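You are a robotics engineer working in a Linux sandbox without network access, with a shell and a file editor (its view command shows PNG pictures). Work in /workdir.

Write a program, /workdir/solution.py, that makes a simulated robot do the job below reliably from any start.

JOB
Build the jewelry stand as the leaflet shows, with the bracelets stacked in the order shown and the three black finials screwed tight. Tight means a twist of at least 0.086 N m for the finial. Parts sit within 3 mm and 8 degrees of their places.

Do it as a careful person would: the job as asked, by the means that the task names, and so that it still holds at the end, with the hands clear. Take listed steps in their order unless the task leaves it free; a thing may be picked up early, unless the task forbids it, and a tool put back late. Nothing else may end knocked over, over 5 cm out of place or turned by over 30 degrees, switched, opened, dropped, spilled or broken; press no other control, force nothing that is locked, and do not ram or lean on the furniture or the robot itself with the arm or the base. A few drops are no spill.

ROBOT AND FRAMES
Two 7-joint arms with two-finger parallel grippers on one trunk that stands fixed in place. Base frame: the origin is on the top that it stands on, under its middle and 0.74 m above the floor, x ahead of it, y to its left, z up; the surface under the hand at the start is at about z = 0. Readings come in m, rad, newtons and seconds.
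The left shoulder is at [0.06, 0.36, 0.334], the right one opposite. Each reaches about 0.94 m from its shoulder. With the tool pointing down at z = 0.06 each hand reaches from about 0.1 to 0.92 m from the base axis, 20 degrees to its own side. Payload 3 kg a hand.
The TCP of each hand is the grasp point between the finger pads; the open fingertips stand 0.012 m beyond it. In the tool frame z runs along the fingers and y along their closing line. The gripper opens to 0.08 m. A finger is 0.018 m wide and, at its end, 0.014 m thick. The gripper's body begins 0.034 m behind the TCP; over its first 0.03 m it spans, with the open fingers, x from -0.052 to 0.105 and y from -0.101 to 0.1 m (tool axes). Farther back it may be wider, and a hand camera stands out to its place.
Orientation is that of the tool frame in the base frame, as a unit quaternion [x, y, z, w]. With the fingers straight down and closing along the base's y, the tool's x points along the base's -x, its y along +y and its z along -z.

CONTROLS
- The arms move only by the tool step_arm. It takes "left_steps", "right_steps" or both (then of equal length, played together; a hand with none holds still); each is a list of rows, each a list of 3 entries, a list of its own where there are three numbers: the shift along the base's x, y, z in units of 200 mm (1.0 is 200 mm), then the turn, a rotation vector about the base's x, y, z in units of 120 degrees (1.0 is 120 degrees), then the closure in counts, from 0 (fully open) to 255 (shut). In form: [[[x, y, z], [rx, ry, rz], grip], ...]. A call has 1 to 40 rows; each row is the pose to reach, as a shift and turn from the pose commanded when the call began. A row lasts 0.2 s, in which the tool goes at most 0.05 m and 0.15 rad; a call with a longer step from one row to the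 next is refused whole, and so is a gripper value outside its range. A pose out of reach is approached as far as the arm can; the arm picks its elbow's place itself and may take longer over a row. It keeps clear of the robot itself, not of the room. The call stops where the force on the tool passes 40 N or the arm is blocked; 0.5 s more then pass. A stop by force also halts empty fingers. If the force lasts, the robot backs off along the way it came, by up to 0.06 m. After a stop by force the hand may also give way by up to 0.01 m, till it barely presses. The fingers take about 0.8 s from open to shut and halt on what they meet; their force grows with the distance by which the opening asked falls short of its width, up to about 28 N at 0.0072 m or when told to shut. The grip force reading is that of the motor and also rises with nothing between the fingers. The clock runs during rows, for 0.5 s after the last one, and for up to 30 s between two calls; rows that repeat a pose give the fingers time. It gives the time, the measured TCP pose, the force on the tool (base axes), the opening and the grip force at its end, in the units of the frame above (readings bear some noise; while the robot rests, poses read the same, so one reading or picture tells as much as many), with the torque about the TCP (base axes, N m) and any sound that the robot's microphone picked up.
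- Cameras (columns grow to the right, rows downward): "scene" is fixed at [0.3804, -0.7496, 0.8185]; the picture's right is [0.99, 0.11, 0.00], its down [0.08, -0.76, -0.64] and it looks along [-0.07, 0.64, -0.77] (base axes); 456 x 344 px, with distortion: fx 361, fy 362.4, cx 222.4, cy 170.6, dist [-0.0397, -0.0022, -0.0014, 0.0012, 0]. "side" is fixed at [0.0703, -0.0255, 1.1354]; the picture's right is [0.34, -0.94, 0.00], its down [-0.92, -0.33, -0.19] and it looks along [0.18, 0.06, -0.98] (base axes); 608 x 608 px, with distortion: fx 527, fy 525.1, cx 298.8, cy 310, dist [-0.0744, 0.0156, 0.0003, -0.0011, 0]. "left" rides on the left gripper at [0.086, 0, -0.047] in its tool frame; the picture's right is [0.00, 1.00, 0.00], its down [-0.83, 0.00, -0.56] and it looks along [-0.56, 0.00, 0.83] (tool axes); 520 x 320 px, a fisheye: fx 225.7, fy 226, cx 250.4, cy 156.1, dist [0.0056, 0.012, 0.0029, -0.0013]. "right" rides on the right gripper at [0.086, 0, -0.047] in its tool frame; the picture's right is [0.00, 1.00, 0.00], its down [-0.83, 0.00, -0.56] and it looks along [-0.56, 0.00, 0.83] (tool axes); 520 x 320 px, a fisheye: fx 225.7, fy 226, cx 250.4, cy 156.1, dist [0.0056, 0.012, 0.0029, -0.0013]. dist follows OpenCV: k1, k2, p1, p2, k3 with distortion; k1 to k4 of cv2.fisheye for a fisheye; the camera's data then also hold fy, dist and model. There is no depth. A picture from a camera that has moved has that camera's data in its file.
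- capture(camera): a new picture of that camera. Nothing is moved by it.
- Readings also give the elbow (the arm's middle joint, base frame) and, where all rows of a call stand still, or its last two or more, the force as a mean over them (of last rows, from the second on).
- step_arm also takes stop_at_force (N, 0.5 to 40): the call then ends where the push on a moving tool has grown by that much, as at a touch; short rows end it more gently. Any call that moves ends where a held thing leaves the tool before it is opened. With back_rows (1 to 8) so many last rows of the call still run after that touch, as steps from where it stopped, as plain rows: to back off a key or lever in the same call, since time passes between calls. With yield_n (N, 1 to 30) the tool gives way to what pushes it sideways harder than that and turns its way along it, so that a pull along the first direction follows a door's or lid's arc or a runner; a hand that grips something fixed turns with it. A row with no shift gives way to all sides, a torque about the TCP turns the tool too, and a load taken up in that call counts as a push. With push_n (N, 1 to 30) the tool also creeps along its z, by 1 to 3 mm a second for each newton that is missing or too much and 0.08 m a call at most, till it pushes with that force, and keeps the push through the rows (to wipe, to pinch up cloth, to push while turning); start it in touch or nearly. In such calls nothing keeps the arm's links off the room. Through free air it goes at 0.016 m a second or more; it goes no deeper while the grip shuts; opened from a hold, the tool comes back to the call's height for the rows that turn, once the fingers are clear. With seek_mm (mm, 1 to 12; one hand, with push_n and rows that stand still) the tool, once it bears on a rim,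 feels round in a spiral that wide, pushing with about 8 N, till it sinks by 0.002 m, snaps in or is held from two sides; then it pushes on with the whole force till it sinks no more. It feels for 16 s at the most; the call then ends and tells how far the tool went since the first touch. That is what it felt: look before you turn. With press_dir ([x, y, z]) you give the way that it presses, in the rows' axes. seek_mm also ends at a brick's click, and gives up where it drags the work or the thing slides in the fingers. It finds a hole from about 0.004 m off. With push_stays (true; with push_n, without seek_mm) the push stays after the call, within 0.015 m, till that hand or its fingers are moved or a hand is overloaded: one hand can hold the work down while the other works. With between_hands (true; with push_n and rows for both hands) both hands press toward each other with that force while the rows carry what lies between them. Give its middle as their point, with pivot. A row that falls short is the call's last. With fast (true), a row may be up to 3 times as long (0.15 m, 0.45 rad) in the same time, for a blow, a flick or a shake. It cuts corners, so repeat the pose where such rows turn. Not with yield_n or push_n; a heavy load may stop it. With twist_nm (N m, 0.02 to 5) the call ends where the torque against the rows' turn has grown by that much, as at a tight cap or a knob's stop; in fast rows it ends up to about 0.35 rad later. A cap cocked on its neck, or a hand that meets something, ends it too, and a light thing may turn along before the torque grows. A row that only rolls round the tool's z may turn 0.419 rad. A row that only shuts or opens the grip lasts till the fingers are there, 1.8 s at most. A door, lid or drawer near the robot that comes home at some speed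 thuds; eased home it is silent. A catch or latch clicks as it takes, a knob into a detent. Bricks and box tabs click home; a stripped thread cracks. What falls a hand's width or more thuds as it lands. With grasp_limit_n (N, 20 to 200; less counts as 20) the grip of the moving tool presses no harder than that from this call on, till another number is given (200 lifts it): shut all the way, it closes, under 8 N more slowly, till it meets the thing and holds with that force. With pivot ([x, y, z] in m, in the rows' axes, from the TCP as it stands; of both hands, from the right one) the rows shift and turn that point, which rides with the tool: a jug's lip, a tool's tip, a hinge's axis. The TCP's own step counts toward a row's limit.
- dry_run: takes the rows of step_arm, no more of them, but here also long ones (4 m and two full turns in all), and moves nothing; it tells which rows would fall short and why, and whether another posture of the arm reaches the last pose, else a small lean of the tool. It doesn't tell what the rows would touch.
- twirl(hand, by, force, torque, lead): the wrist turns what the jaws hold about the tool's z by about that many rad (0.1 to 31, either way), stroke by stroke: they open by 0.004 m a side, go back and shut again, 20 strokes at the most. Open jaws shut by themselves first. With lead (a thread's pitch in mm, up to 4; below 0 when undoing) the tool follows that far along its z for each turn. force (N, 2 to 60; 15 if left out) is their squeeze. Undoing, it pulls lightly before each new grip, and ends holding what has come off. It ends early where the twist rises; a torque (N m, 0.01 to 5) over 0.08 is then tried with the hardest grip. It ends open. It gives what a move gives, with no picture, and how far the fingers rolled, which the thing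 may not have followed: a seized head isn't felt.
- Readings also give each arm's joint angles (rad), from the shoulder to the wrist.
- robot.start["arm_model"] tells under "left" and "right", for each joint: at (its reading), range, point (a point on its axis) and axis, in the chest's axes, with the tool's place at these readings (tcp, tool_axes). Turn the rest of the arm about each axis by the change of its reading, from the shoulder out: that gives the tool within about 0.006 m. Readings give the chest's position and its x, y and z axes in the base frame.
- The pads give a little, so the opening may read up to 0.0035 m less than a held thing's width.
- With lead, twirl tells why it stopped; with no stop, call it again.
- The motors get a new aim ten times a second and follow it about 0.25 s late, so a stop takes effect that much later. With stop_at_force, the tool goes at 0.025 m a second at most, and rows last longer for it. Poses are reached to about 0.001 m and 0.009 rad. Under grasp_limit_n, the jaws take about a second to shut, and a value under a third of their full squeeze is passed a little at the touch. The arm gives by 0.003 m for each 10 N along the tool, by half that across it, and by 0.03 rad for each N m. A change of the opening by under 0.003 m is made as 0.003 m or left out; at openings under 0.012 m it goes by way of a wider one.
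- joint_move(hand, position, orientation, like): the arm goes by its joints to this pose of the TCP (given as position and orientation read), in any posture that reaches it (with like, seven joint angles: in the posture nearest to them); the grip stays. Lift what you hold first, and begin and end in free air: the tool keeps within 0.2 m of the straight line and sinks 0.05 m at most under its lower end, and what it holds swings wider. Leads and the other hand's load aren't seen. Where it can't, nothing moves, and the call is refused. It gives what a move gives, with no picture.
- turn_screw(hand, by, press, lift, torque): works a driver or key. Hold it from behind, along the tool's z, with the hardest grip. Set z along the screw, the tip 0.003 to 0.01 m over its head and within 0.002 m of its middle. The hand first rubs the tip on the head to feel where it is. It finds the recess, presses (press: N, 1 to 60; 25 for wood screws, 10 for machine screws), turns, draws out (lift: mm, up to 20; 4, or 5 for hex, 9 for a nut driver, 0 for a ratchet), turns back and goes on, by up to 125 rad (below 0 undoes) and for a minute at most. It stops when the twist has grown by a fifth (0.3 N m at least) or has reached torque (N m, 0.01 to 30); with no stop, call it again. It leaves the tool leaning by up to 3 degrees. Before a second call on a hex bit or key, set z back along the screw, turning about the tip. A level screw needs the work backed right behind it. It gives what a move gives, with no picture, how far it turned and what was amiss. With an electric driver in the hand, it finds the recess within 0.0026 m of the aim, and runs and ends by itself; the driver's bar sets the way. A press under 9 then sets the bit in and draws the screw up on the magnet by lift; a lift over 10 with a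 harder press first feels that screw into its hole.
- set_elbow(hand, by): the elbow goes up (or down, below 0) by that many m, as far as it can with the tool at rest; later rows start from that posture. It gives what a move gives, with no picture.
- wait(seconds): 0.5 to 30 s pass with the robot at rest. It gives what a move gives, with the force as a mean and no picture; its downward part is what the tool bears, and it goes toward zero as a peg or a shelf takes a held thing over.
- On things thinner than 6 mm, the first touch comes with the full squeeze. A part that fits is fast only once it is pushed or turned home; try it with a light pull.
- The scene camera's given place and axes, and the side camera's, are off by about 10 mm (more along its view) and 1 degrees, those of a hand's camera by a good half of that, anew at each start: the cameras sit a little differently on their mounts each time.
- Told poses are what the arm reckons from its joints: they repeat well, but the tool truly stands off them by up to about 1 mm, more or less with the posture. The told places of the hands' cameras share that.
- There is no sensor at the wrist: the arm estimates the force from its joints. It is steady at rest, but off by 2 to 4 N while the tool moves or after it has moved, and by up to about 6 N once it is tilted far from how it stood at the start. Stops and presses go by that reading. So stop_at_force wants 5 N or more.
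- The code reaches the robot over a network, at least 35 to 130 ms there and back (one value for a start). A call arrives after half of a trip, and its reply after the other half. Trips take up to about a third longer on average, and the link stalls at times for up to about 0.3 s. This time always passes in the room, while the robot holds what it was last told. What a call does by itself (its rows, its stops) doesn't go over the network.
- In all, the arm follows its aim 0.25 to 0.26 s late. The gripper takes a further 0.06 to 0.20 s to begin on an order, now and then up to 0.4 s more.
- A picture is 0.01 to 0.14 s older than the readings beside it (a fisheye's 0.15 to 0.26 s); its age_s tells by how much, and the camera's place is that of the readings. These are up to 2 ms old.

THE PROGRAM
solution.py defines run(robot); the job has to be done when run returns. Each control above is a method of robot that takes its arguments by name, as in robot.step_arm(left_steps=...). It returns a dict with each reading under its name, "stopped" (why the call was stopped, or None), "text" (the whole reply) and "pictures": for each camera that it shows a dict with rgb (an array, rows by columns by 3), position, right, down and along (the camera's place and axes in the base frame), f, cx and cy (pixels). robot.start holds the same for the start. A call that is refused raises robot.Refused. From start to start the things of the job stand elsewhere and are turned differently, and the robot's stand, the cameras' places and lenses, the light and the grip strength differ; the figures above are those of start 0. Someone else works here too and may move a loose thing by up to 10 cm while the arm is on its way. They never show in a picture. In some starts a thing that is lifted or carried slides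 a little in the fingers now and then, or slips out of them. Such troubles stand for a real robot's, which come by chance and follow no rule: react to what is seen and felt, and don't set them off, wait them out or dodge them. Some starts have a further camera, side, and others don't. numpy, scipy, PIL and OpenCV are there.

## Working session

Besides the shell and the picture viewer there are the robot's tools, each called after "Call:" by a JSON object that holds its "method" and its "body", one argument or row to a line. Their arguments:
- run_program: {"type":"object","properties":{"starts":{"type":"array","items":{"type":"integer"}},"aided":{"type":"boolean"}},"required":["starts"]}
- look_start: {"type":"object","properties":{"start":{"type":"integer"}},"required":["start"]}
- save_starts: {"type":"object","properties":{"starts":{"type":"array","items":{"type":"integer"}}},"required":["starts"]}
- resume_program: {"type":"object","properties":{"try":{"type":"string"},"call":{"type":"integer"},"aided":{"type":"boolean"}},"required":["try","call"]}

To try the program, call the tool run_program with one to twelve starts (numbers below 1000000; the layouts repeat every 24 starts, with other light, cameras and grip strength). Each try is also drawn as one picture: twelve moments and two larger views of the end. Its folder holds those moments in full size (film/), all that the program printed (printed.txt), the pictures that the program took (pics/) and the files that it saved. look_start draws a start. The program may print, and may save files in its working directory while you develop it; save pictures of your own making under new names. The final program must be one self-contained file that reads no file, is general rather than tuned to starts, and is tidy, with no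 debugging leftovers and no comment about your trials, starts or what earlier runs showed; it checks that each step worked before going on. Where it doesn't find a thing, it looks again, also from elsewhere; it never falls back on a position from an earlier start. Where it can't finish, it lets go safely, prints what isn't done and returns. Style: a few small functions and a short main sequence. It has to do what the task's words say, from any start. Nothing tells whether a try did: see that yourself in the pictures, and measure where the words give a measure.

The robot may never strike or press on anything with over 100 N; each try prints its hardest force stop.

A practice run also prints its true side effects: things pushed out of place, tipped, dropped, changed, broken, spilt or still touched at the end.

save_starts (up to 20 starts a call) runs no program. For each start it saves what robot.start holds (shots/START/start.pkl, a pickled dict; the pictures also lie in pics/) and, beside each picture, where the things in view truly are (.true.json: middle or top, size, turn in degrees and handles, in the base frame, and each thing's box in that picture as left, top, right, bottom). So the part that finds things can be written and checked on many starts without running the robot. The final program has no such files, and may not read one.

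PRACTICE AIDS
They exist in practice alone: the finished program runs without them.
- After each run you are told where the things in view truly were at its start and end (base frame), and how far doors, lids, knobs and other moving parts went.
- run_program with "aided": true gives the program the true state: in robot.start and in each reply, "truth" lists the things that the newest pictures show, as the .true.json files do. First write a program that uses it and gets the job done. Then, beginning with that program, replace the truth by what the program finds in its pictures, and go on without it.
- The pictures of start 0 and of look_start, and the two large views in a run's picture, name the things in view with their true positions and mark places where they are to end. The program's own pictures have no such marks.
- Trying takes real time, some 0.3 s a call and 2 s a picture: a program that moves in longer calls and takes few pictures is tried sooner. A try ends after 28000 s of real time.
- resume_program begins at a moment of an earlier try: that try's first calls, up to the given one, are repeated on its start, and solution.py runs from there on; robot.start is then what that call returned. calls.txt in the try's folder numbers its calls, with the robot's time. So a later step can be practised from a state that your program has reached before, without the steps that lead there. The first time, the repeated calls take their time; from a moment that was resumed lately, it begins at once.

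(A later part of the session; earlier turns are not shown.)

```bash
cd /workdir && cat src/60_bench.py src/70_handling.py
```

```text
# ------------------------------------------------------------------ finding things

LEVEL = [0.003, 0.003, 0.003]  # doubt in height, roll and pitch of what lies flat


class Bench:
    """The two arms and all that is known to stand round them."""

    def __init__(self, robot):
        self.arms = [Arm(robot, "left"), Arm(robot, "right")]
        self.mat = self.base = None
        self.leaflets, self.loose, self.fitted = [], [], []
        self.letdowns = []  # spots where a part seemed to lie but could not be had
        self.whim = 0  # chance in the choice of views and grasps, so that a second try differs from the first

    def other(self, arm):
        return self.arms[arm is self.arms[0]]

    def parking(self, arm):
        """The posture in which an arm waits: high over its end of the mat, its shoulder clear of the posts."""
        aside = np.clip(arm.linkage.mirror * self.mat.middle[1] - 0.11, -0.3, 0) / 0.35
        sockets = carried(self.base.pose, np.array([(*at, 0) for at in SOCKETS.values()]) * MM)
        aside += (0.25 - aside) * ramp(norm((sockets - arm.linkage.shoulder)[:, :2]).min(), 0.28, 0.23)
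        return np.array([aside, -0.8, 0, 2.3, 0, 1.5, 0])

    def fixtures(self):
        return [Body(FEET, np.eye(4)), Body(RACKS, self.mat.pose), Body(WALLS, self.mat.pose)] + self.leaflets

    def bodies(self):
        return self.fixtures() + [self.base] + self.loose + self.fitted

    def besides(self, *bodies):
        return [body for body in self.bodies() if body not in bodies]

    def forget(self, *parts):
        self.loose = [part for part in self.loose if part not in parts]
        self.letdowns += [part.middle for part in parts]

    def upright(self, part):
        """The pose in which a part would stand flat where it is."""
        pose = shift(*part.middle[:2], 0) @ turn(heading(part.pose) * Z)
        return shift(self.ground(carried(pose, part.shape.skin)).max() * Z) @ pose

    def level_under(self, body, margin):
        return np.ptp(self.ground(body.skin + margin * unit((body.skin - body.middle) * [1, 1, 0]))) == 0

    def ground(self, points):
        """The height of the table, or of the mat, rack or slab, under each point."""
        height = 0
        for pose, shape in ((self.mat.pose, MAT), (self.mat.pose, RACKS), (self.base.pose, SLAB)):
            spots = carried(inv(pose), points)[..., :2]
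            for low, high in (solid.bounds for solid in shape.solids):
                height = np.maximum(height, (high[2] + pose[2, 3]) * ((spots > low[:2]) & (spots < high[:2])).all(-1))
        return height


def persist(bench, step, *arguments):
    """Take a step, and where it gives trouble take it again a little differently."""
    for bench.whim in (0, 0.7, 1.4):
        try:
            return step(bench, *arguments)
        except Trouble as trouble:
            print(f"Trying again: {trouble}.")
    return step(bench, *arguments)


def make_way(bench, arm):
    other = bench.other(arm)
    if abs(other.joints - bench.parking(other)).max() > 0.15:
        Room(bench, other).travel(bench.parking(other))


def look_at(bench, arm, point, distance, yaw, pitch, baseline=0.0, body=None):
    """Take a view of a point from about that side, or two views a baseline apart."""
    room, others = Room(bench, arm), bench.besides(body)

    def ends(tool):
        return [tool @ shift(0, side * baseline, 0) for side in (-0.5, 0.5)]

    def price(tool):
        if min(room.hand_gap(end, WIDE) for end in (tool, *ends(tool))) < 0.018:
            return RULED_OUT
        hidden = sum(other.hides(place(end @ arm.mount), body.skin[::9]).mean()
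                     for other, end in product(others, ends(tool))) if body else 0
        strain, posture = room.posture_for(*ends(tool))
        return (strain + 5 * hidden, posture) if posture is not None and room.gap(posture) > 0.01 else RULED_OUT

    options = []
    for turned, tipped, farther in product(np.arange(-6, 6) * 0.52, np.arange(-3, 4) * 0.2, (0, 0.05, 0.11)):
        tool = downward(yaw + turned, pitch + tipped)
        options.append((abs(turned) + 2 * abs(tipped) + 25 * farther + bench.whim * CHANCE.random(),
                        shift(point - carried(tool @ arm.mount, (distance + farther) * Z)) @ tool))
    room.travel(cheapest(options, price)[1])
    if arm.closure and not arm.load:
        arm.grip(WIDE)
    views = [arm.look()]
    if baseline:
        arm.slide(arm.tool @ shift(0, baseline, 0), 0.04)
        arm.hover = arm.tool
        views.append(arm.look())
    return views


def find_mat(bench, views):
    score, pose = footprint_matches(floor_map(views, "mat", 0.006, []), MAT, np.eye(4), np.arange(-5, 6) * 0.07, 1)[0]
    if score < 0.25:
        raise Trouble("the mat is not in view")
    bench.mat = Body(MAT, pose)
    refine(bench.mat, views, [30, 30, *LEVEL, 5], (12, 8, 5, 3), ())


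def find_base(bench, views):
    floor = floor_map(views, "marble", 0.024, bench.fixtures())
    score, pose = footprint_matches(floor, SLAB, np.eye(4), np.arange(36) * 5 * DEG, 1)[0]
    if score < 0.3:
        raise Trouble("the base is not in view")
    slab = Body(SLAB, shift(0, 0, MAT_TOP * MM) @ pose)
    refine(slab, views, [30, 30, *LEVEL, 5], (10, 6, 4), ())
    return fit_base(views, slab.pose)


def fit_base(views, pose):
    """The base that fits a slab at this pose, whichever way round it stands."""
    ways = [Body(BASE, pose @ turn(angle * Z)) for angle in (0, np.pi)]
    return max(ways, key=lambda base: refine(base, views, [5, 5, 1, 1, 1, 2]))


def follow_base(bench, views):
    """Find out whether the base has been moved, and with it all that it carries."""
    def fit(base):
        return refine(base, views, [3, 3, *LEVEL, 1], (), (4, 3, 2, 1.5))

    old, found = bench.base.pose, find_base(bench, views).pose
    stayed, moved = Body(BASE, old), Body(BASE, nudged(old, step_between(old, found) * [1, 1, 0, 0, 0, 1]))
    gain = fit(moved) - fit(stayed)
    print("  base gain %.2f" % gain, step_between(old, moved.pose) / UNITS)  # DEV
    if gain > 0.1:
        for body in [bench.base, *bench.fitted]:
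            body.pose = moved.pose @ inv(old) @ body.pose


def find_leaflet(bench, views):
    def sheet(along):
        return Body(LEAFLET, bench.mat.pose @ shift(0.165, along, 0))

    strip = np.linspace([0.01, 0, 0.02], [0.08, 0, 0.14], 12)
    spots = np.arange(-0.55, 0.55, 0.01)
    white = [coloured(carried(sheet(along).pose, strip), "marble", views) - 0.3 for along in spots]
    leaflet = sheet(spots[np.convolve(white, np.ones(43), "same").argmax()])
    fit = refine(leaflet, views, [20, 30, 2, 0.01, 1, 5], (16, 10, 6, 4), ())
    print("leaflet %.2f" % fit, step_between(bench.mat.pose, leaflet.pose) / ([MM] * 3 + [DEG] * 3))  # DEV
    if fit < 0.1:
        raise Trouble("the leaflet is not in view")
    return leaflet


def find_standing_posts(bench, views):
    """Tell which post stands in which slot of the holder, by where the brass ends."""
    def fit(post):
        under, over = (coloured(carried(post.pose, 2 * post.shape.middle + np.outer(heights, MM * Z)), "brass", views)
                       for heights in (range(-45, -10, 3), range(8, 30, 3)))
        return under - over

    posts = [[Part(KINDS[f"{size} post"], bench.mat.pose @ shift(np.r_[slot, MAT_TOP] * MM)) for slot in HOLDER_SLOTS]
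             for size in POST_LENGTHS]
    fits = np.array([[fit(post) for post in row] for row in posts])
    return [posts[i][j] for i, j in zip(*linear_sum_assignment(-fits)) if fits[i, j] > 0.3]


def find_lying(bench, views, kind, count):
    """The parts of a kind that lie on the table, the surest first."""
    others = bench.bodies()
    rest = turn(np.pi / 2 * Y * (kind.turns == 4))
    height = min(0.02, np.ptp(carried(rest, kind.shape.skin)[:, 2]) / 2 + 0.003)
    floor = floor_map(views, kind.shape.colour, height + 0.02 * (bench.ground(FLOOR_POINTS) > 0.02), others)
    floor *= (abs(FLOOR - bench.mat.middle[:2] + [0.04, 0]) < [0.33, 0.6]).all(-1) & (FLOOR[..., 0] > 0.07)
    found = []
    yaws = [0] if kind.turns == ROUND else np.arange(24) * 7.5 * DEG
    for score, pose in footprint_matches(floor, kind.shape, rest, yaws, count + 2):
        part = Part(kind, shift(0, 0, bench.ground(carried(pose, kind.shape.middle))) @ pose)
        score *= refine(part, views, [5, 5, 4, 3, 3, 5], (5, 3, 2), (), others)
        doubts = (sum(norm(spot - part.middle) < 0.02 for spot in bench.letdowns)
                  + sum(norm(other.skin - part.middle).min() < 0.014 for other in bench.loose + bench.fitted))
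        if score > 0.05:
            found.append((score * 0.4 ** doubts * refine(part, views, [3] * 6, (), (2, 1.5, 1), others), part))
    return [part for _, part in sorted(found, key=lambda f: -f[0])[:count]]


def first_look(bench):
    """Find the mat and the base from high up. Till the posts and the leaflet are found, give them ample room."""
    aside = 0.05 * bench.whim * CHANCE.choice((-1, 1))
    for arm in bench.arms:
        arm.slide(shift(-0.02, 0, 0.38 - arm.tool[2, 3]) @ arm.tool, 0.04)
        arm.slide(shift(0.37, arm.tool[1, 3] + aside, 0.36 + 0.04 * bench.whim) @ downward(0, 34 * DEG), 0.04)
    views = [arm.look() for arm in bench.arms]
    find_mat(bench, views)
    bench.base = find_base(bench, views)
    bench.loose = [Part(KINDS["tall post"], bench.mat.pose @ shift(np.r_[slot, 20] * MM)) for slot in HOLDER_SLOTS]
    bench.leaflets = [Body(LEAFLET, bench.mat.pose @ shift(0.15, along, 0)) for along in (-0.2, 0.2)]


def calibrate(bench, arm):
    """Find how the camera truly sits on the hand, from views of the base from several sides."""
    make_way(bench, arm)
    views = [look_at(bench, arm, bench.base.middle, distance, arm.linkage.mirror * yaw * DEG, pitch * DEG)[0]
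             for distance, yaw, pitch in [(0.3, 0, 34), (0.24, -50, 5), (0.22, 45, 20), (0.26, 110, 0), (0.26, 190, 25)]]
    slab, mount = Body(SLAB, bench.base.pose), arm.mount
    refine(slab, views, [20, 20, 2, 2, 2, 5], (16, 10, 6, 4), (), mount=True)
    bench.base = fit_base(views, slab.pose)
    fit = refine(bench.base, views, [20, 20, 5, 3, 3, 5], (), (4, 3, 2, 2, 1.5), mount=True)
    print("calibrated", arm.name, fit, place(arm.mount) * 1000, bench.base.middle * 1000, lean(bench.base.pose) / DEG)  # DEV
    if fit < 0.4:
        arm.mount = mount
        bench.base = find_base(bench, views[-1:])
        raise Trouble(f"the {arm.name} camera's views of the base do not agree")
    return views


def look_around(bench):
    """Views of the whole table, and of the holder from its side."""
    views = []
    for arm in bench.arms[::-1]:
        make_way(bench, arm)
        for along in (0.1, 0.4):
            views += look_at(bench, arm, bench.mat.middle - [0.06, arm.linkage.mirror * along, 0], 0.33, 0, 30 * DEG)
    for yaw in (-0.3, 0.3):
        views += look_at(bench, arm, carried(bench.mat.pose, np.r_[HOLDER_SLOTS[1], 110] * MM), 0.3, yaw, 0)
    return views


def take_stock(bench, views):
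    """Forget the loose parts that are gone from their spots, and find all that are missing."""
    def missing(kind):
        return kind.count - sum(part.kind is kind for part in bench.fitted + bench.loose)

    def stays(part):
        if part.fallen:
            part.pose, part.fallen = bench.upright(part), False
            return evidence(part, views, [3, 3, *LEVEL, 3], (3, 2, 1.5), bench.besides(part)) > 0.15
        held = any(arm.load is part for arm in bench.arms)
        return held or coloured(part.skin, part.shape.colour, views, bench.besides(part)) > 0.25

    print("  stock", *("%s %.2f" % (p.kind.name[:4], coloured(p.skin, p.shape.colour, views, bench.besides(p))) for p in bench.loose))  # DEV
    bench.loose = list(filter(stays, bench.loose))
    bench.loose += [post for post in find_standing_posts(bench, views) if missing(post.kind)]
    for kind in filter(missing, KINDS.values()):
        bench.loose += find_lying(bench, views, kind, missing(kind))


def survey(bench, views):
    views = views + look_around(bench)
    refine(bench.mat, views, [10, 10, *LEVEL, 2], (6, 4, 3), (), bench.bodies())
    bench.leaflets, bench.loose = [find_leaflet(bench, views)], []
    take_stock(bench, views)


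def get_bearings(bench):
    persist(bench, first_look)
    views = [view for arm in bench.arms for view in persist(bench, calibrate, arm)]
    refine(bench.mat, views, [10, 10, *LEVEL, 2], (8, 6, 4), (), bench.bodies())
    persist(bench, survey, views)


def rests(part):
    """The turns in which a part may have come to rest."""
    if part.kind.turns == 4:
        now = shift(-place(part.pose)) @ part.pose
        return [now, turn(np.pi * Z) @ now]
    if part.kind.name == "bar":
        tilts = [angle * DEG * X for angle in (30, -30, 90, -90, 180)]
    else:
        angles = {"finial": (30, 90), "cone": (100,), "column": (90,)}.get(part.kind.name, (25,))
        tilts = [angle * DEG * turn(k * np.pi / 4 * Z)[:3, 0] for angle, k in product(angles, range(8))]
    return [turn(heading(part.pose) * Z) @ turn(tilt) for tilt in [0 * X] + tilts]


def settle(bench, part, views):
    """Fit a part closely, trying each way in which it may rest. Gives the share of its edges found."""
    fits, others = [], bench.besides(part)
    if part.kind.turns == 4 and lean(part.pose) < 0.3:
        return refine(part, views, [3, 3, 1, 0.5, 0.5, 3], (), (4, 3, 2, 1.5), others)
    for rest in rests(part):
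        body = Body(part.shape, shift(part.middle) @ rest @ shift(-part.shape.middle))
        refine(body, views, [10, 10, 6, 2, 2, 6], (12, 7), (), others)
        fit = refine(body, views, [5, 5, 5, 12, 12, 8], (4, 3), (2, 2, 1.5), others)
        afloat = np.percentile(body.skin[:, 2] - bench.ground(body.skin), 2)
        unlikely = 30 * max(0, -afloat - 2 * MM) + 0.1 * ramp(afloat, 3 * MM, 8 * MM) + 0.02 * lean(body.pose)
        fits.append((fit - unlikely, body.pose))
    fit, part.pose = max(fits, key=lambda f: f[0])
    flat = Body(part.shape, bench.upright(part))
    print("  settle v%d fit %.2f lean %.1f off flat %.1f" % (views[0].index, fit, lean(part.pose) / DEG, norm(flat.skin - part.skin).max() / MM), part.middle / MM)  # DEV
    if norm(flat.skin - part.skin).max() < (8 if bench.level_under(flat, 2 * MM) else 2.5) * MM:
        height = flat.pose[2, 3]
        refine(flat, views, [3, 3, 1, *LEVEL[1:], 3], (), (3, 2, 1.5), others)
        part.pose = shift((height - flat.pose[2, 3]) * Z) @ flat.pose
    return fit


def look_closely(bench, arm, part):
    """Views of a part from several sides."""
    away = part.middle - arm.linkage.shoulder
    yaw, distance = np.arctan2(away[1], away[0]), 0.12 + 0.7 * part.shape.radius + part.shape.middle[2]
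    views = look_at(bench, arm, part.middle, distance, yaw, 0, 0.1, part)
    if part.kind.small:
        views += look_at(bench, arm, part.middle, distance, heading(arm.tool) + np.pi - 1.3 * np.sign(yaw), 0.2, 0.1, part)
    return views


def inspect(bench, arm, part):
    if settle(bench, part, look_closely(bench, arm, part)) < 0.35:
        bench.forget(part)
        raise Trouble(f"the {part.kind.name} is not where it was")


# ------------------------------------------------------------------ taking and putting down

DETOUR = 6.0  # the cost of putting a part down once more on its way
DEEPER = 3 * MM  # how much lower the hand grips a finial to screw it down
TIPPING = 0.05  # the opening with which a bar is tipped over
PITCHES = np.array([0, 12, -12, 22, -22, -29, 33, 44]) * DEG


@dataclass
class Grasp:
    cost: float
    tool: np.ndarray
    hover: np.ndarray
    hold: np.ndarray
    opening: float
    exact: bool


def handles(part):
    """(cost, spot, yaw, skew) for the places to pinch a part; the pinch turns it by the skew."""
    kind, pose = part.kind, part.pose
    along = pose[:3, 0 if kind.turns == 2 or lean(pose) < 12 * DEG else 2]
    yaw = np.arctan2(along[1], along[0])
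    if kind.turns == 2:
        for off, skew, k in product((0, 0.026, -0.026, 0.05, -0.05), np.array([0, 20, -20, 40, -40, 55, -55]) * DEG, range(2)):
            spot = carried(pose, np.array([off, 0, 0.005])) + (kind.grip * MM - 0.005) * Z * (lean(pose) < 1)
            yield 40 * abs(off) + 4 * abs(skew), spot, yaw + k * np.pi + skew, skew
    else:
        spot = carried(pose, kind.grip * MM * Z) if lean(pose) < 12 * DEG or kind.turns == 4 else part.middle
        for k in range(kind.turns):
            angle = 2 * np.pi * k / kind.turns
            across = abs(np.sin(lean(pose)) * np.sin(angle))
            if across < 0.45:
                yield 6 * across, spot, yaw + angle, 0


def grasp_at(bench, part, handle, pitch, variation=np.zeros(5)):
    """The way to take a part by a handle with the fingers closing level, if they get a hold there."""
    (cost, spot, yaw, skew), kind = handle, part.kind
    aside, up, turned, tipped, slant = variation * [0.012 if kind.turns == 2 else 0.006, 0.012, 0.17, 0.1, 0.6]
    skew, pitch = skew + turned * (kind.turns != ROUND), pitch + tipped
    tool = shift(spot + abs(up) * (kind.turns != 2) * Z) @ downward(yaw + turned, pitch) @ shift(aside * X)
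    x, y, _ = carried(inv(tool), part.skin).T
    sides = np.percentile(y[abs(x) <= max(0.012, abs(x).min())], [0, 100])
    tool, opening = tool @ shift(sides.mean() * Y), min(WIDE, np.ptp(sides) + 0.01)
    squeezed = shift(place(tool)) @ turn(skew * Z) @ shift(-place(tool)) @ part.pose
    tips = carried(tool, np.array(list(product((-0.01, 0, 0.01), np.linspace(-1, 1, 19) * (opening / 2 + 0.016), [0.012]))))
    raised = max(0, (bench.ground(tips) - tips[:, 2]).max() + 1.6 * MM)
    tool = shift(raised * Z) @ tool
    held, palm = carried(inv(tool) @ squeezed, kind.shape.skin), hand_boxes(WIDE)[:len(HAND_BOXES), :, None]
    bite = 0.012 - held[abs(held[:, 0]) < 0.008, 2].min(initial=1)
    if bite < 5 * MM or ((held > palm[:, 0]) & (held < palm[:, 1])).all(-1).any():
        return None
    back = unit((-tool[:3, 2] if abs(pitch) > 20 * DEG else Z) + slant * tool[:3, 0]) if kind.turns != 4 else Z
    exact = (kind.turns == 4 or lean(part.pose) < (0.5 if kind.small else 12) * DEG) and not (kind.turns == 2 and (cost or aside))
    cost += 4 * abs(pitch) + 150 * raised + 3 * ramp(bite, 8 * MM, 5 * MM) + norm(variation) + DETOUR * (not exact)
    return Grasp(cost + bench.whim * CHANCE.random(), tool, shift(0.055 * back) @ tool, inv(tool) @ squeezed, opening, exact)


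def lifting_gap(room, part, grasp):
    """The room that a part has to spare while it is pinched and lifted."""
    wedged = min(3 * MM, room.body_gap(part) - 1.5 * MM)
    return min(room.body_gap(Body(part.shape, (grasp.tool + share * (grasp.hover - grasp.tool)) @ grasp.hold))
               - (wedged if share < 1 else 5 * MM) for share in np.linspace(0, 1, 5))


def grasps(room, part, cramped):
    """The regular grasps on a part or, where it is cramped, variations bred to leave the hand more room."""
    def rated(way, variation):
        grasp = grasp_at(room.bench, part, *way, variation)
        if not (grasp and cramped):
            return -1, way, variation, grasp
        gap = min(room.hand_gap(grasp.tool + share * (grasp.hover - grasp.tool), grasp.opening, True) - share * 3.5 * MM
                  for share in (0, 0.5, 1))
        gap = min(gap, 2 * MM + 3 * lifting_gap(room, part, grasp))
        return gap - (gap > -0.015 and room.posture_for(grasp.hover, grasp.tool)[1] is None), way, variation, grasp

    pool = [rated(way, np.zeros(5)) for way in product(handles(part), PITCHES)]
    for count in (40, 20, 10, 10, 10) * cramped:
        pool = sorted(pool, key=lambda entry: -entry[0])[:count]
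        pool += [rated(way, CHANCE.normal(variation, 0.1 + count / 80).clip(-1, 1))
                 for _, way, variation, _ in pool * (160 // count)]
    return [(grasp.cost, grasp) for *_, grasp in pool if grasp]


def approach(room, tool, hover, opening):
    """(cost, posture) for hovering so that the hand can go straight in to a pose."""
    gap = room.hand_gap(tool, opening, True)
    for share in (0.2, 0.55):
        gap = min(gap, room.hand_gap(tool + share * (hover - tool), opening, True)) if gap > 1.5 * MM else 0
    if gap < 1.5 * MM or room.hand_gap(hover, opening) < 5 * MM:
        return RULED_OUT
    strain, posture = room.posture_for(hover, tool)
    return strain + 1.5 * ramp(gap, 12 * MM, 0), posture


def widest_stroke(room, posture, tool):
    """How far the hand can turn to and fro about a finial that it has put on."""
    linkage, tool = room.arm.linkage, shift(-DEEPER * Z) @ tool
    posture = linkage.followed(posture, tool, 2)[-1]
    for stroke in (1.5, 1.0, 0.6):
        passed = np.concatenate([linkage.followed(posture, nudged(tool, spin(side * (stroke / 2 + 0.1))), 4)
                                 for side in (1, -1)])
        if (linkage.slack(passed).min() > 0.03 and room.link_gaps(passed).min() > 5 * MM
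                and all(room.hand_gap(swept, 0.033) > 2 * MM for swept in linkage.frames(passed)[2])):
            return stroke
    return 0


def plan_put(room, kind, hold, poses, rise, screwing=False):
    """(cost, (pose, posture)) for bringing a held part down to the best of these poses."""
    def price(pose):
        tool = pose @ inv(hold)
        cost, posture = approach(room, tool, shift(rise * Z) @ tool, min(WIDE, (kind.width + 10) * MM))
        if screwing and posture is not None:
            stroke = widest_stroke(room, posture, tool)
            cost += 3 * (1.5 - stroke) if stroke else np.inf
        return cost, (pose, posture)

    def twist(tool):
        return 1 + unit(place(tool) - room.arm.linkage.shoulder)[:2] @ tool[:2, 0]

    return cheapest([(0.5 * twist(pose @ inv(hold)) + room.bench.whim * CHANCE.random(), pose) for pose in poses], price)


def ways_round(kind, pose):
    return [pose @ turn(2 * np.pi * k / kind.turns * Z) for k in range(kind.turns)]


def plan_seat(room, kind, hold, seat):
    """Like plan_put. A part that seems gripped a little too deep is allowed for by the sense of touch."""
    hold = hold @ shift(-np.clip(kind.grip * MM - inv(hold)[2, 3], 0, 4 * MM) * Z)
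    poses = ways_round(kind, seat.pose @ turn(-heading(inv(hold)) * (kind.turns == ROUND) * Z))
    if kind.thread:
        poses = [pose for pose in poses if abs((pose @ inv(hold))[:3, 1] @ seat.pose[:3, 0]) < 0.55]
    return plan_put(room, kind, hold, poses, (kind.entry - seat.short + 25) * MM, kind.thread > 0)


def resting(kind, hold):
    """The turn of a held part that leaves it as nearly upright as the hand can near the table."""
    poses = [downward(0, pitch) @ hold for pitch in np.arange(PITCHES.min(), PITCHES.max() + DEG / 2, DEG)]
    return min(poses, key=lambda pose: abs(pose[2, 0]) if kind.turns == 2 else lean(pose))


def plan_take(room, part, seat, cramped):
    """(cost, (grasp, posture over it, whether the part can go straight to its seat)) for the best grasp."""
    fitting = {}

    def price(grasp):
        cost, posture = approach(room, grasp.tool, grasp.hover, grasp.opening)
        if posture is None or lifting_gap(room, part, grasp) < 0:
            return RULED_OUT
        pitch = tuple(grasp.hold[[0, 2], 2].round(1))
        if grasp.exact and pitch not in fitting:
            fitting[pitch] = plan_seat(room, part.kind, grasp.hold, seat)[0]
        if grasp.exact and fitting[pitch] < DETOUR:
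            return cost + fitting[pitch], (grasp, posture, True)
        topple = 10 * lean(resting(part.kind, grasp.hold)) * (part.kind.turns != 2)
        return cost + DETOUR * (grasp.exact + part.moves) + topple, (grasp, posture, False)

    return cheapest(grasps(room, part, cramped), price)


def plan_tip(room, bar):
    """(tool, posture over it, push) for tipping a rolled bar with a fingertip. Off the mat it would only slide."""
    way = unit(np.cross(bar.pose[:3, 0], Z))
    way *= -1 if way @ bar.pose[:3, 2] > 0 else 1
    fallen, hub = Body(BAR, shift(0.016 * way) @ bar.pose), carried(bar.pose, BAR.solids[0].skin)
    ground = room.bench.ground(np.r_[bar.skin, fallen.skin])
    if abs(ground - MAT_TOP * MM).max() > MM or room.body_gap(fallen) < 5 * MM:
        return None
    start = np.r_[hub.mean(0)[:2], ground[0] + 0.016] + (TIPPING / 2 - 3 * MM + ((hub - hub.mean(0)) @ way).min()) * way
    push = 0.018 * way + 0.015 * Z

    def price(tool):
        cost, posture = approach(room, tool, shift(0.055 * Z) @ tool, TIPPING)
        return (cost, (tool, posture, push)) if room.hand_gap(shift(push) @ tool, TIPPING) > 3 * MM else RULED_OUT

    return cheapest([(4 * abs(pitch), shift(start) @ downward(heading(bar.pose) + yaw, pitch))
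                     for yaw, pitch in product((0, np.pi), PITCHES[:3])], price)[1]


def stretch(arm, point):
    reach = norm((point - arm.linkage.shoulder)[:2])
    return 3 * reach + 25 * max(0, reach - 0.62)


def choose(bench, parts, seat, cramped=False):
    """The arm and the part that suit a seat best, and whether they can go straight to it."""
    def price(pair):
        arm, part = pair
        cost, plan = plan_take(Room(bench, arm, part, parked=True), part, seat, cramped)
        return cost, plan and (arm, part, plan[2])

    return cheapest([(2 * stretch(arm, part.middle) + stretch(arm, place(seat.pose)), (arm, part))
                     for arm, part in product(bench.arms, parts)], price)[1]


def free_spots(room, kind, hold):
    """(cost, poses) for the level, free spots near the arm where a held part could be put down."""
    bench, rest = room.bench, resting(kind, hold)
    rest[:3, 3] = 0
    rest = rest @ shift(-kind.shape.middle)
    hand = carried(rest @ inv(hold), hand_corners(WIDE))
    rest = shift(-min(carried(rest, kind.shape.skin)[:, 2].min(), hand[:, 2].min() - 1.2 * MM) * Z) @ rest
    for x, y in product(np.arange(-0.1, 0.11, 0.025), np.arange(-0.55, 0.56, 0.025)):
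        spot = carried(bench.mat.pose, np.array([x, y, 0]))
        spot[2] = bench.ground(spot)
        reach, gap = norm((spot - room.arm.linkage.shoulder)[:2]), room.tree.query(spot)[0]
        if 0.3 < reach < 0.78 and gap > kind.width * MM / 2 + 0.018 and spot[2] < 0.01:
            cramp = 3 * ramp(gap - kind.shape.radius, 0.06, -0.03) + 2 * ramp(reach, 0.35, 0.3) + 2 * (spot[2] == 0)
            yield (stretch(room.arm, spot) + cramp + bench.whim * CHANCE.random(),
                   [shift(spot) @ turn(k * np.pi / 6 * Z) @ rest for k in range(12)])


def plan_rest(room, kind, hold, seat):
    """(pose, posture) for putting a held part down where a hand can take it to its seat."""
    def roomy(pose):
        part = Part(kind, pose)
        return (room.bench.level_under(part, 0.008 + 0.014 * (lean(pose) > 0.2)) and room.body_gap(part) > 0.018
                and (not part.rolled or plan_tip(room, part)))

    def price(poses):
        cost, plan = plan_put(room, kind, hold, filter(roomy, poses), 0.04)
        if plan and seat:
            onward = choose(room.bench, [Part(kind, room.bench.upright(Part(kind, plan[0])))], seat)
            cost += DETOUR * (not (onward and onward[2]))
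        return cost, plan

    plan = cheapest(free_spots(room, kind, hold), price, 1.0)[1]
    if plan is None:
        raise Trouble(f"there is no free spot for the {kind.name}")
    return plan
```

```bash
cd /workdir && cat src/00_head.py src/15_kinds.py src/30_kin.py dev.py e3.py
```

```text
"""Builds the jewelry stand as its leaflet shows, guided by the two hand cameras."""
from dataclasses import dataclass
from itertools import product

import cv2
import numpy as np
from scipy.optimize import linear_sum_assignment
from scipy.sparse.csgraph import dijkstra
from scipy.spatial import ConvexHull, cKDTree
from scipy.spatial.transform import Rotation

MM, DEG = 0.001, np.pi / 180
X, Y, Z = np.eye(3)
CHANCE = np.random.default_rng(0)


class Trouble(Exception):
    """A step did not work out."""


class Refusal(Trouble):
    """The robot would not make a move."""


# ------------------------------------------------------------------ poses (4 x 4 matrices)

def shift(*xyz):
    pose = np.eye(4)
    pose[:3, 3] = np.ravel(xyz)
    return pose


def turn(rotvec):
    pose = np.eye(4)
    pose[:3, :3] = cv2.Rodrigues(np.asarray(rotvec, float))[0]
    return pose


def inv(pose):
    return np.linalg.inv(pose)


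def place(pose):
    return pose[..., :3, 3]


def carried(pose, points):
    return points @ pose[:3, :3].T + pose[:3, 3]


def turn_between(a, b):
    return Rotation.from_matrix(b[:3, :3] @ a[:3, :3].T).as_rotvec()


def nudged(pose, step):
    """The pose shifted by step[:3] and turned about its own origin by step[3:]."""
    out = turn(step[3:]) @ pose
    out[:3, 3] = place(pose) + step[:3]
    return out


def step_between(a, b):
    return np.r_[place(b) - place(a), turn_between(a, b)]


def spin(angle):
    """The step that only turns about the vertical."""
    return np.r_[0, 0, 0, angle * Z]


def norm(v):
    return np.linalg.norm(v, axis=-1)


def unit(v):
    return v / (norm(v)[..., None] + 1e-12)


def heading(pose):
    return np.arctan2(pose[1, 0], pose[0, 0])


def lean(pose):
    return np.arccos(np.clip(pose[2, 2], -1, 1))


def downward(yaw, pitch=0.0):
    """The tool pointing down; a positive pitch raises its camera's side."""
    return turn(yaw * Z) @ turn((np.pi + pitch) * Y)


@dataclass(eq=False)
class Kind:
    """A sort of part. Heights are in mm over its foot."""
    name: str
    shape: Shape
    count: int
    width: float  # between the pads
    grip: float  # height at which it is held
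    entry: float  # height over its seat at which it first meets it
    snug: float  # height over its seat from which on it must be in line with it
    turns: int = ROUND  # the ways round in which it fits its seat
    small: bool = False  # its pose in the fingers does not show well, so it has to be taken standing flat
    thread: float = 0  # how far it is screwed down


KINDS = {kind.name: kind for kind in [
    Kind("column", COLUMN, 1, 54, 46, 17, 17),
    Kind("cone", CONE, 2, 28, 25.5, 10, 10),
    Kind("cup", CUP, 1, 54, 21.5, 6, 6),
    *(Kind(f"{colour} bracelet", BRACELETS[colour], 1, 76.8, 21, 72, 16) for colour in BRACELET_ORDER),
    *(Kind(f"{size} post", POSTS[size], 1, 12, length - 30, 22, 22, 4) for size, length in POST_LENGTHS.items()),
    Kind("bar", BAR, 3, 18, 13.5, 19, 10, 2, small=True),
    Kind("finial", FINIAL, 3, 23.8, 19.5, 9, 9, small=True, thread=4.8)]}


class Part(Body):
    def __init__(self, kind, pose):
        super().__init__(kind.shape, pose)
        self.kind, self.moves, self.fallen = kind, 0, False

    @property
    def rolled(self):
        """Whether this is a bar that lies on its side or back."""
        return self.shape is BAR and lean(self.pose) > 1.1


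# ------------------------------------------------------------------ the arm's joints

UPPER_ARM, FOREARM = np.array([0.0825, 0, 0.316]), np.array([-0.0825, 0, 0.384])
WRIST_OFFSET, TOOL_LENGTH = 0.088, 0.207


def spins(axis, angles):
    x, y, z = axis
    cross = np.array([[0, -z, y], [z, 0, -x], [-y, x, 0]])
    angles = np.asarray(angles)[:, None, None]
    return np.eye(3) + np.sin(angles) * cross + (1 - np.cos(angles)) * (cross @ cross)


class Linkage:
    """Forward and inverse kinematics of one arm, for many postures at once."""

    def __init__(self, model, chest):
        self.shoulder = np.add(model["point"][0], chest)
        self.low, self.high = np.transpose(model["range"])
        self.mirror = np.sign(model["axis"][0][2])
        self.signs = np.where(np.arange(7) % 2, 1, self.mirror)

    def frames(self, postures):
        """Each joint's axes and origin, and the tool's pose."""
        angles, axes = np.atleast_2d(postures) * self.signs, [np.eye(3)]
        for i in range(7):
            axes.append(axes[-1] @ spins(Y if i % 2 else Z, angles[:, i]))
        elbow = self.shoulder + axes[3] @ UPPER_ARM
        wrist = elbow + axes[4] @ FOREARM
        flange = wrist - WRIST_OFFSET * axes[6][..., 0]
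        tools = np.tile(np.eye(4), (len(angles), 1, 1))
        tools[:, :3, :3], tools[:, :3, 3] = axes[7], flange + TOOL_LENGTH * axes[7][..., 2]
        return axes[1:], [self.shoulder + 0 * elbow] * 3 + [elbow, wrist, wrist, flange], tools

    def slack(self, postures):
        """The least distance of any joint from its limit."""
        return np.minimum(postures - self.low, self.high - postures).min(-1)

    def postures(self, tool):
        """Postures within the joints' ranges that put the tool at this pose."""
        q7 = np.tile(np.linspace(self.low[6], self.high[6], 130) * self.mirror, 2)
        r6 = tool[:3, :3] @ spins(Z, -q7)
        reach = place(tool) - TOOL_LENGTH * tool[:3, 2] + WRIST_OFFSET * r6[..., 0] - self.shoulder
        a, b = norm(UPPER_ARM), norm(FOREARM)
        x, y, z = np.einsum("nij,ni->jn", r6, reach)
        with np.errstate(invalid="ignore"):
            q4 = (np.arccos((norm(reach) ** 2 - a * a - b * b) / (2 * a * b))
                  + np.arccos(UPPER_ARM @ FOREARM / (a * b)))
            seen = spins(Y, -q4) @ UPPER_ARM + FOREARM
            q6 = np.repeat([1, -1], 130) * np.arccos(seen[:, 2] / np.hypot(x, z)) - np.arctan2(x, z)
        q5 = np.arctan2(0, seen[:, 0]) - np.arctan2(y, np.cos(q6) * x + np.sin(q6) * z)
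        r3 = r6 @ spins(Y, -q6) @ spins(Z, -q5) @ spins(Y, -q4)
        q = np.c_[np.arctan2(r3[:, 1, 2], r3[:, 0, 2]), np.arccos(np.clip(r3[:, 2, 2], -1, 1)),
                  np.arctan2(r3[:, 2, 1], -r3[:, 2, 0]), q4, q5, q6, q7]
        q = np.r_[q, q * [1, -1, 1, 1, 1, 1, 1] + [np.pi, 0, np.pi, 0, 0, 0, 0]] * self.signs
        q = self.low + (q - self.low) % (2 * np.pi)
        return q[self.slack(q) > 0]

    def followed(self, posture, tool, count=6):
        """The postures passed while the tool goes straight to a pose with the least joint motion."""
        passed = [posture]
        for left in [*range(count, 0, -1), 1]:
            axes, origins, now = self.frames(passed[-1])
            about = np.array([axes[i][0, :, 1 if i % 2 else 2] for i in range(7)]) * self.signs[:, None]
            jacobian = np.c_[np.cross(about, place(now) - np.concatenate(origins)), about].T
            step = np.linalg.solve(jacobian @ jacobian.T + 1e-5 * np.eye(6), step_between(now[0], tool) / left)
            passed.append(passed[-1] + jacobian.T @ step)
        return np.array(passed)


# ---- dev wrapper: saves views, logs calls
import pickle,time,traceback
np.set_printoptions(precision=2,suppress=True,linewidth=170)
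LOG=[]; TAG=['']; TRUTH=[None]
def _look(self):
    self.call("wait", seconds=0.5); r=self.robot.capture(camera=self.name); p=r["pictures"][self.name]
    TRUTH[0]=r.get('truth')
    q=dict(p); q['rgb']=cv2.imencode('.png',np.uint8(p['rgb']))[1]
    LOG.append(dict(arm=self.name,picture=q,tool=self.tool,opening=self.opening,mount=self.mount,tag=TAG[0],truth=r.get('truth'),hold=self.hold,mounts=[a.mount for a in B[0].arms],model=MODEL[0],load=[(B[0].loose.index(a.load),a.hold,a.gripped,0,a.hover) if a.load in B[0].loose else None for a in B[0].arms],joints=[a.joints for a in B[0].arms],bodies=[(getattr(getattr(b,'kind',0),'name','base' if b.shape is BASE else 'mat' if b.shape is MAT else 'leaflet'),b.pose,b in B[0].fitted) for b in [B[0].mat,B[0].base]+B[0].leaflets+B[0].loose+B[0].fitted if b]))
    v=View(self,p,self.tool,self.opening); v.index=len(LOG)-1
    return v
Arm.look=_look; B=[]
_init=Bench.__init__
MODEL=[0]
def _i(self,robot): MODEL[0]={k:robot.start[k] for k in('arm_model','chest position')}; _init(self,robot); B.append(self)
Bench.__init__=_i
_swing=Arm.swing
def _s(self,q):
    a=self.joints
    try: return _swing(self,q)
    except Trouble: print('!!swing',self.name,a,q,B[0].other(self).joints); raise
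Arm.swing=_s
_call=Arm.call
def _c(self,control,**k):
    r=_call(self,control,**k); t=said(r)
    if any(w in t for w in('thud','crack','sound','heard','out of reach','left the','40 N','blocked','slip')): print('  ##',self.name,control,'t%.0f v%d'%(r['time_s'],len(LOG)),t)
    return r
Arm.call=_c
def wrap(main):
    def run(robot):
        t=time.time()
        try: main(robot)
        except Exception: print(traceback.format_exc())
        pickle.dump(LOG,open('views.pkl','wb')); print('real %.0f s cpu %.0f s views %d'%(time.time()-t,time.process_time(),len(LOG))); print(' '*3000)
    return run
def restore(robot):
    """rebuild the bench from STATE (see rs.py)"""
    import base64
    e=pickle.loads(base64.b64decode(STATE)); st=dict(robot.wait(seconds=0.5)); st.update(e['model'])
    st['pictures']={h:dict(right=X,down=Y,along=Z,position=X) for h in('left','right')}
    class R: pass
    r=R(); r.start=st; b=Bench(r)
    for a,m in zip(b.arms,e['mounts']): a.robot=robot; a.mount=m; a.closure=int(255*(1-min(1,a.opening/WIDE)))
    for n,pose,f in e['bodies']:
        if n=='mat': b.mat=Body(MAT,pose)
        elif n=='leaflet': b.leaflets.append(Body(LEAFLET,pose))
        elif n=='base': b.base=Body(BASE,pose)
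        else: (b.fitted if f else b.loose).append(Part(KINDS[n],pose))
    for a,l in zip(b.arms,e['load']):
        if l: a.load=b.loose[l[0]]; a.hold,a.gripped,a.pinch,a.hover=l[1:]; a.closure=255
    return b
def said(r): return ' | '.join(l for l in r['text'].split('\n') if not l.startswith(('left_','right_','time_s','chest')))[:400]
def tr(f=lambda t:True):
    T=TRUTH[0] or []; T=T if isinstance(T,list) else T['things']
    return ' '.join('%s(%d,%d,%d y%d t%d)'%(t['name'].split()[-1],*np.round(np.array(t['centre'])*1000),t['yaw'],t['tilt']) for t in T if f(t))
_fill=fill
def fill(bench,seats): TAG[0]=seats[0].kind.name; _fill(bench,seats)
run=wrap(run)
```

```bash
cd /workdir && for n in 41 43; do grep -v '^ *$' runs/024_start$n/printed.txt | tr -s ' ' | grep -n -B14 -A6 'not on its stud' | cut -c1-260 | head -30; echo ======; done
```

```text
149- hover v141 sure 0.57 pitch -0
150- gripped [-0.08 -0.06 0.7 -0. -0.11 -0.35] [1. 0. 0.9] 0.022 True
151- carrier fit 0.61 [-0.36 -0.39 -0. ] v143
152- peck left 2.7 [1.5 0.3 0.5] [ 0.44 -0.78 2.73 0.19 -0.03 0.33]
153- peck left -1.6 [0.7 0.7 3.7] [-0.09 -0.66 -1.57 0.11 0.06 0.33]
154--0.01 -0.06 0.13 0.01 0.02 0.01 -0.04 0.06 0.32* 0.27* screw 1.5 -0.00
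155-finial left [197.39 334.25 11.19]
156- settle v145 fit 0.78 lean 1.3 off flat 1.4 [199.49 333.14 12.6 ]
157- hover v149 sure 0.64 pitch 44
158- gripped [-0.33 -0.52 -0.2 -0.06 0.22 0.14] [ 0.4 1.8 -0.9] 0.0231 True
159- carrier fit 0.65 [0.59 0.58 0. ] v151
160- peck left 2.8 [-1.1 1. -3.4] [ 0.55 -0.64 2.77 -0.12 0.27 -0.28]
161- peck left -1.6 [-0.9 1.6 -2.6] [ 0.1 0.16 -1.65 -0.08 0.13 -0.34]
162--0.02 0.01 0.02 0.02 0.08 0.00 -0.02 -0.01 0.00 0.03 0.10 0.02 0.10 0.00 0.02 0.00 -0.01 -0.02 -0.01 0.00 0.00 0.00 0.01 0.02 0.02 0.33* ## left step_arm t1436 v153 left joints allow a turn about the tool's z of: [2.967, -2.618] | stopped in row 26 (left h
163:Trying again: the finial is not on its stud.
164- base gain -0.00 [ 0.56 0.18 -0. 0. 0. 0.1 ]
165- stock fini 0.47
166-finial left [394.35 141.01 239.8 ]
167- settle v159 fit 0.71 lean 1.7 off flat 200.0 [394.32 140.67 235.47]
168- hover v163 sure 0.50 pitch -0
169- gripped [-0.48 -0.06 -0.17 0.16 0. 0.04] [ 0.6 -0.1 1.6] 0.0227 False
======
171- hover v150 sure 0.40 pitch 22
172- gripped [ 0.15 -0.57 0.3 -0.06 0.27 0.02] [ 0.7 -0.6 1.5] 0.0224 True
173- carrier fit 0.67 [-0.8 2.31 -0. ] v152
174- peck left 3.0 [-0.3 -1.1 0.9] [ 0.63 -0.3 3.02 0.04 0.06 -0.1 ]
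175- peck left -1.4 [-0.5 -0.6 4.3] [ 0.27 -1.05 -1.39 0.11 0.18 -0.25]
176-0.00 -0.03 0.00 0.05 -0.08 -0.01 0.17 0.05 0.07 -0.01 0.09 -0.20 0.08 0.03 -0.02 0.03 0.01 0.02 0.01 0.07 0.00 0.05 0.01 -0.05 0.05 0.18* 0.18* screw 1.5 0.39
177-finial left [197.08 332.85 12.4 ]
178- settle v154 fit 0.78 lean 1.0 off flat 0.9 [199.15 333.96 12.15]
179- hover v158 sure 0.24 pitch 44
180- gripped [ 0.54 -0.28 0.1 0. 0.25 -0.18] [ 0.7 -2.4 1.1] 0.023 True
181- carrier fit 0.48 [ 0.3 0.15 -0. ] v160
182- peck left 3.0 [-0.6 -1.3 -0.6] [-0.52 -0.51 3.04 -0.03 -0. -0.14]
183- peck left -1.1 [ 0.4 -0.4 -1. ] [ 0.47 0.11 -1.06 -0.02 -0.06 0.01]
184--0.02 0.00 0.01 0.00 0.01 0.01 0.02 0.00 0.00 0.01 0.01 0.02 0.00 0.01 0.00 0.22 0.02 0.02 -0.03 0.19 -0.01 -0.01 0.08 0.07 0.02 0.07* ## left step_arm t1628 v162 left joints allow a turn about the tool's z of: [2.793, -2.618] | stopped in row 25 (left han
185:Trying again: the finial is not on its stud.
186- base gain -0.00 [-0.61 0.52 0. 0. 0. -0.53]
187- stock fini 0.45
188-finial left [393.34 90.76 240.3 ]
189- settle v168 fit 0.77 lean 1.1 off flat 200.2 [393.81 90.24 235.65]
190- hover v172 sure 0.45 pitch -0
191- gripped [ 0.18 0.15 -0.55 -0.19 -0.17 -0.23] [-0.6 0.1 1.2] 0.023 False
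======
```

```bash
cd /workdir && for n in 41 43; do grep '##' runs/024_start$n/printed.txt | head -2 | sed 's/.*##/##/' | cut -c1-500; done; grep -h 'screw' runs/024_*/printed.txt runs/021_*/printed.txt| sed 's/ \+/ /g' | awk '{n=NF; s=""; for(i=(n>9?n-9:1);i<=n;i++) s=s" "$i; print n, s}' | cut -c1-120; ls runs/024_start41; tail -5 runs/024_start41/calls.txt | cut -c1-200
```

```text
## left step_arm t1436 v153 left joints allow a turn about the tool's z of: [2.967, -2.618] | stopped in row 26 (left hand): the held thing left the tool; the commanded pose is now the measured one
## left step_arm t1628 v162 left joints allow a turn about the tool's z of: [2.793, -2.618] | stopped in row 25 (left hand): the held thing left the tool; the commanded pose is now the measured one
13  -0.05 -0.02 0.01 0.05 0.15 0.20* 0.30* screw 1.5 0.00
13  0.01 -0.03 -0.02 0.03 0.07 0.29* 0.23* screw 1.5 0.00
24  -0.05 -0.01 0.01 0.02 0.16 0.44* 0.39* screw 1.0 -0.21
24  0.00 -0.01 0.00 0.02 0.20 0.41* 0.38* screw 1.0 0.21
13  0.01 -0.09 -0.02 -0.01 0.00 0.38* 0.34* screw 1.5 0.00
30  0.03 0.02 0.01 -0.08 0.01 0.27* 0.33* screw 1.5 -0.21
30  -0.01 0.00 -0.05 0.00 0.02 0.60* 0.53* screw 1.5 0.21
13  0.00 -0.02 -0.20 0.20 -0.01 0.21* 0.24* screw 1.5 0.00
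13  -0.03 0.01 0.01 -0.01 -0.13 0.24* 0.24* screw 1.5 0.00
13  0.01 0.01 -0.16 -0.05 -0.08 0.28* 0.47* screw 1.5 0.00
30  -0.05 -0.18 -0.11 0.00 0.05 0.42* 0.39* screw 1.5 0.38
13  -0.01 -0.03 0.01 0.01 0.00 0.27* 0.24* screw 1.5 -0.00
30  0.01 0.01 -0.01 0.03 0.01 0.25* 0.34* screw 1.5 -0.51
13  0.06 0.02 0.22 -0.02 0.20 0.40* 0.30* screw 1.5 0.00
30  -0.01 0.00 -0.03 -0.01 0.00 0.22* 0.21* screw 1.5 -0.21
13  0.11 0.00 0.08 -0.03 0.12 0.13* 0.14* screw 1.5 0.00
13  0.01 0.02 0.01 -0.04 0.06 0.32* 0.27* screw 1.5 -0.00
13  -0.04 -0.04 -0.02 0.02 0.06 0.27* 0.28* screw 1.5 0.00
13  0.00 0.00 -0.03 -0.04 0.05 0.36* 0.25* screw 1.5 -0.00
13  -0.01 0.03 -0.04 0.00 0.01 0.35* 0.33* screw 1.5 -0.00
20  0.12* 0.10* 0.19* 0.10* 0.10* 0.11* 0.12* screw 1.5 -0.00
30  0.00 0.05 0.01 -0.05 0.05 0.18* 0.18* screw 1.5 0.39
13  0.02 -0.02 0.00 -0.06 0.00 0.19* 0.21* screw 1.5 0.00
30  -0.01 -0.02 -0.01 -0.03 -0.02 0.27* 0.26* screw 1.5 0.21
13  0.01 0.01 0.01 0.01 0.00 0.17* 0.15* screw 1.5 -0.00
13  -0.01 -0.02 0.01 0.01 0.00 0.16* 0.16* screw 1.5 -0.00
13  0.03 0.00 0.00 0.03 0.02 0.28* 0.30* screw 1.5 -0.00
30  0.01 0.02 0.06 0.03 0.01 0.15* 0.26* screw 1.5 0.21
13  0.00 -0.07 0.03 0.08 -0.06 0.38* 0.34* screw 1.5 0.00
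13  0.00 0.02 -0.04 0.01 0.00 0.36* 0.42* screw 1.5 0.00
30  -0.03 0.07 0.00 0.02 -0.02 0.32* 0.34* screw 1.5 -0.38
13  0.00 0.01 0.00 0.02 0.04 0.25* 0.26* screw 1.5 -0.00
13  0.05 -0.01 0.00 -0.01 0.00 0.26* 0.27* screw 1.5 -0.00
30  -0.04 0.01 0.00 0.00 0.01 0.11* 0.16* screw 1.5 0.77
13  0.01 0.01 0.01 0.06 -0.03 0.28* 0.38* screw 1.5 -0.00
13  -0.02 0.01 -0.01 0.00 -0.01 0.22* 0.19* screw 1.5 -0.00
30  0.00 -0.13 -0.01 -0.01 -0.08 0.37* 0.37* screw 1.5 0.39
30  0.01 0.00 0.02 0.01 0.01 0.23* 0.28* screw 1.5 0.58
13  0.02 0.01 0.14 -0.01 0.05 0.23* 0.27* screw 1.5 -0.00
13  -0.01 0.08 -0.01 -0.01 -0.02 0.19* 0.21* screw 1.5 0.00
13  0.01 0.02 0.02 0.02 0.00 0.28* 0.36* screw 1.5 0.00
30  0.03 0.00 0.02 0.11 -0.01 0.19* 0.16* screw 1.5 0.21
30  -0.03 0.09 -0.01 0.00 0.02 0.22* 0.18* screw 1.5 -0.21
13  0.00 0.01 0.00 0.00 0.00 0.20* 0.18* screw 1.5 0.00
30  0.01 0.11 0.00 0.08 0.00 0.31* 0.31* screw 1.5 0.39
13  0.01 0.02 0.01 0.10 -0.05 0.25* 0.21* screw 1.5 0.00
13  -0.01 0.00 0.00 0.01 0.00 0.22* 0.26* screw 1.5 -0.00
24  0.03 0.06 0.07 -0.01 0.21 0.20* 0.23* screw 1.0 0.38
30  0.00 -0.03 0.00 -0.01 -0.01 0.33* 0.35* screw 1.5 0.38
30  -0.02 -0.03 0.01 0.01 0.00 0.21* 0.20* screw 1.5 0.21
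13  0.09 0.07 0.06 0.03 -0.03 0.36* 0.36* screw 1.5 -0.00
30  0.03 0.01 0.01 -0.01 -0.02 0.32* 0.29* screw 1.5 0.38
31  0.00 -0.01 -0.01 0.03 0.07* 0.14* 0.11* screw 1.5 0.39
31  0.01 -0.02 0.02 0.01 0.10* 0.14* 0.14* screw 1.5 0.38
31  0.00 -0.10 -0.03 -0.02 0.07* 0.12* 0.14* screw 1.5 -0.40
calls.txt
film
film.png
pics
printed.txt
solution.py
views.pkl
1017 1876.1 s wait
1018 1876.2 s capture
1019 1898.9 s step_arm
1020 1899.7 s step_arm
1021 1901.5 s joint_move
```

```bash
cd /workdir && grep -v '^ *$' runs/024_start47/printed.txt | tr -s ' ' | grep -n -B16 -A8 'leant' | cut -c1-520 | head -50
```

```text
144- hover v137 sure 0.31 pitch 44
145- gripped [-0.68 0.22 -0.68 -0.01 -0.12 -0.03] [ 0.9 -1. 1.8] 0.0174 True
146- carrier fit 0.67 [0.5 0.62 0. ] v139
147- peck left -0.5 [1.1 0.4 1.8] [ 0.27 -0.68 -0.51 0.07 -0.17 0.12]
148- carrier fit 0.74 [ 1.23 -0.35 -0. ] v141
149- seated v141 sure 0.28 [ 0.19 0.66 0.02 -0.23 -0.07 -0.37] 
150-bar left [254.69 261.95 14.67]
151- settle v142 fit 0.53 lean 11.8 off flat 9.3 [252.21 261.68 15.56]
152- hover v146 sure 0.19 pitch -29
153- gripped [ 0.28 0.22 -0.34 0.16 0.07 -0.3 ] [ 0.5 -0.5 -1.2] 0.0093 False
154- set down [ 232.55 -251.39 15.6 ] lean 12 -1.0931542974140542
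155-bar left [ 232.55 -251.39 15. ]
156- settle v149 fit 0.65 lean 0.3 off flat 0.7 [ 232.05 -251.29 15.44]
157- !! refused left [0.88 0.33 0.27 1.83 0.3 1.18 1. ] [ 1.06 0.65 0.24 1.87 -0.24 0.65 -2.72] [ 0.66 0.79 0.69 1.84 -0.7 0.78 -2.44]
158- ## left step_arm t994 v153 left hand out of reach, approached as far as the arm can: row 2 (row 2: the arm would meet the robot's body; short by 0.003 m and 0.052 rad) | left joints allow a turn about the tool's z of: [0.0, -2.793]
159- hover v153 sure 0.45 pitch -1
160: ## left step_arm t998 v154 left joints allow a turn about the tool's z of: [1.222, -4.189] | the left forearm leant on something, up to 11 N | stops so far: 1 | stopped in row 2 (left hand): the arm was blocked (forearm on something outside); the commanded pose is now the measured one
161-Trying again: the fingers met something on their way down to the bar.
162-Trying again: the left arm has no clear way.
163-Trying again: the left arm has no clear way.
164-Trying again: the left arm has no clear way.
165-Trying again: the left arm has no clear way.
166-Trying again: the left arm has no clear way.
167-Trying again: the left arm has no clear way.
168-Trying again: the left arm has no clear way.
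```

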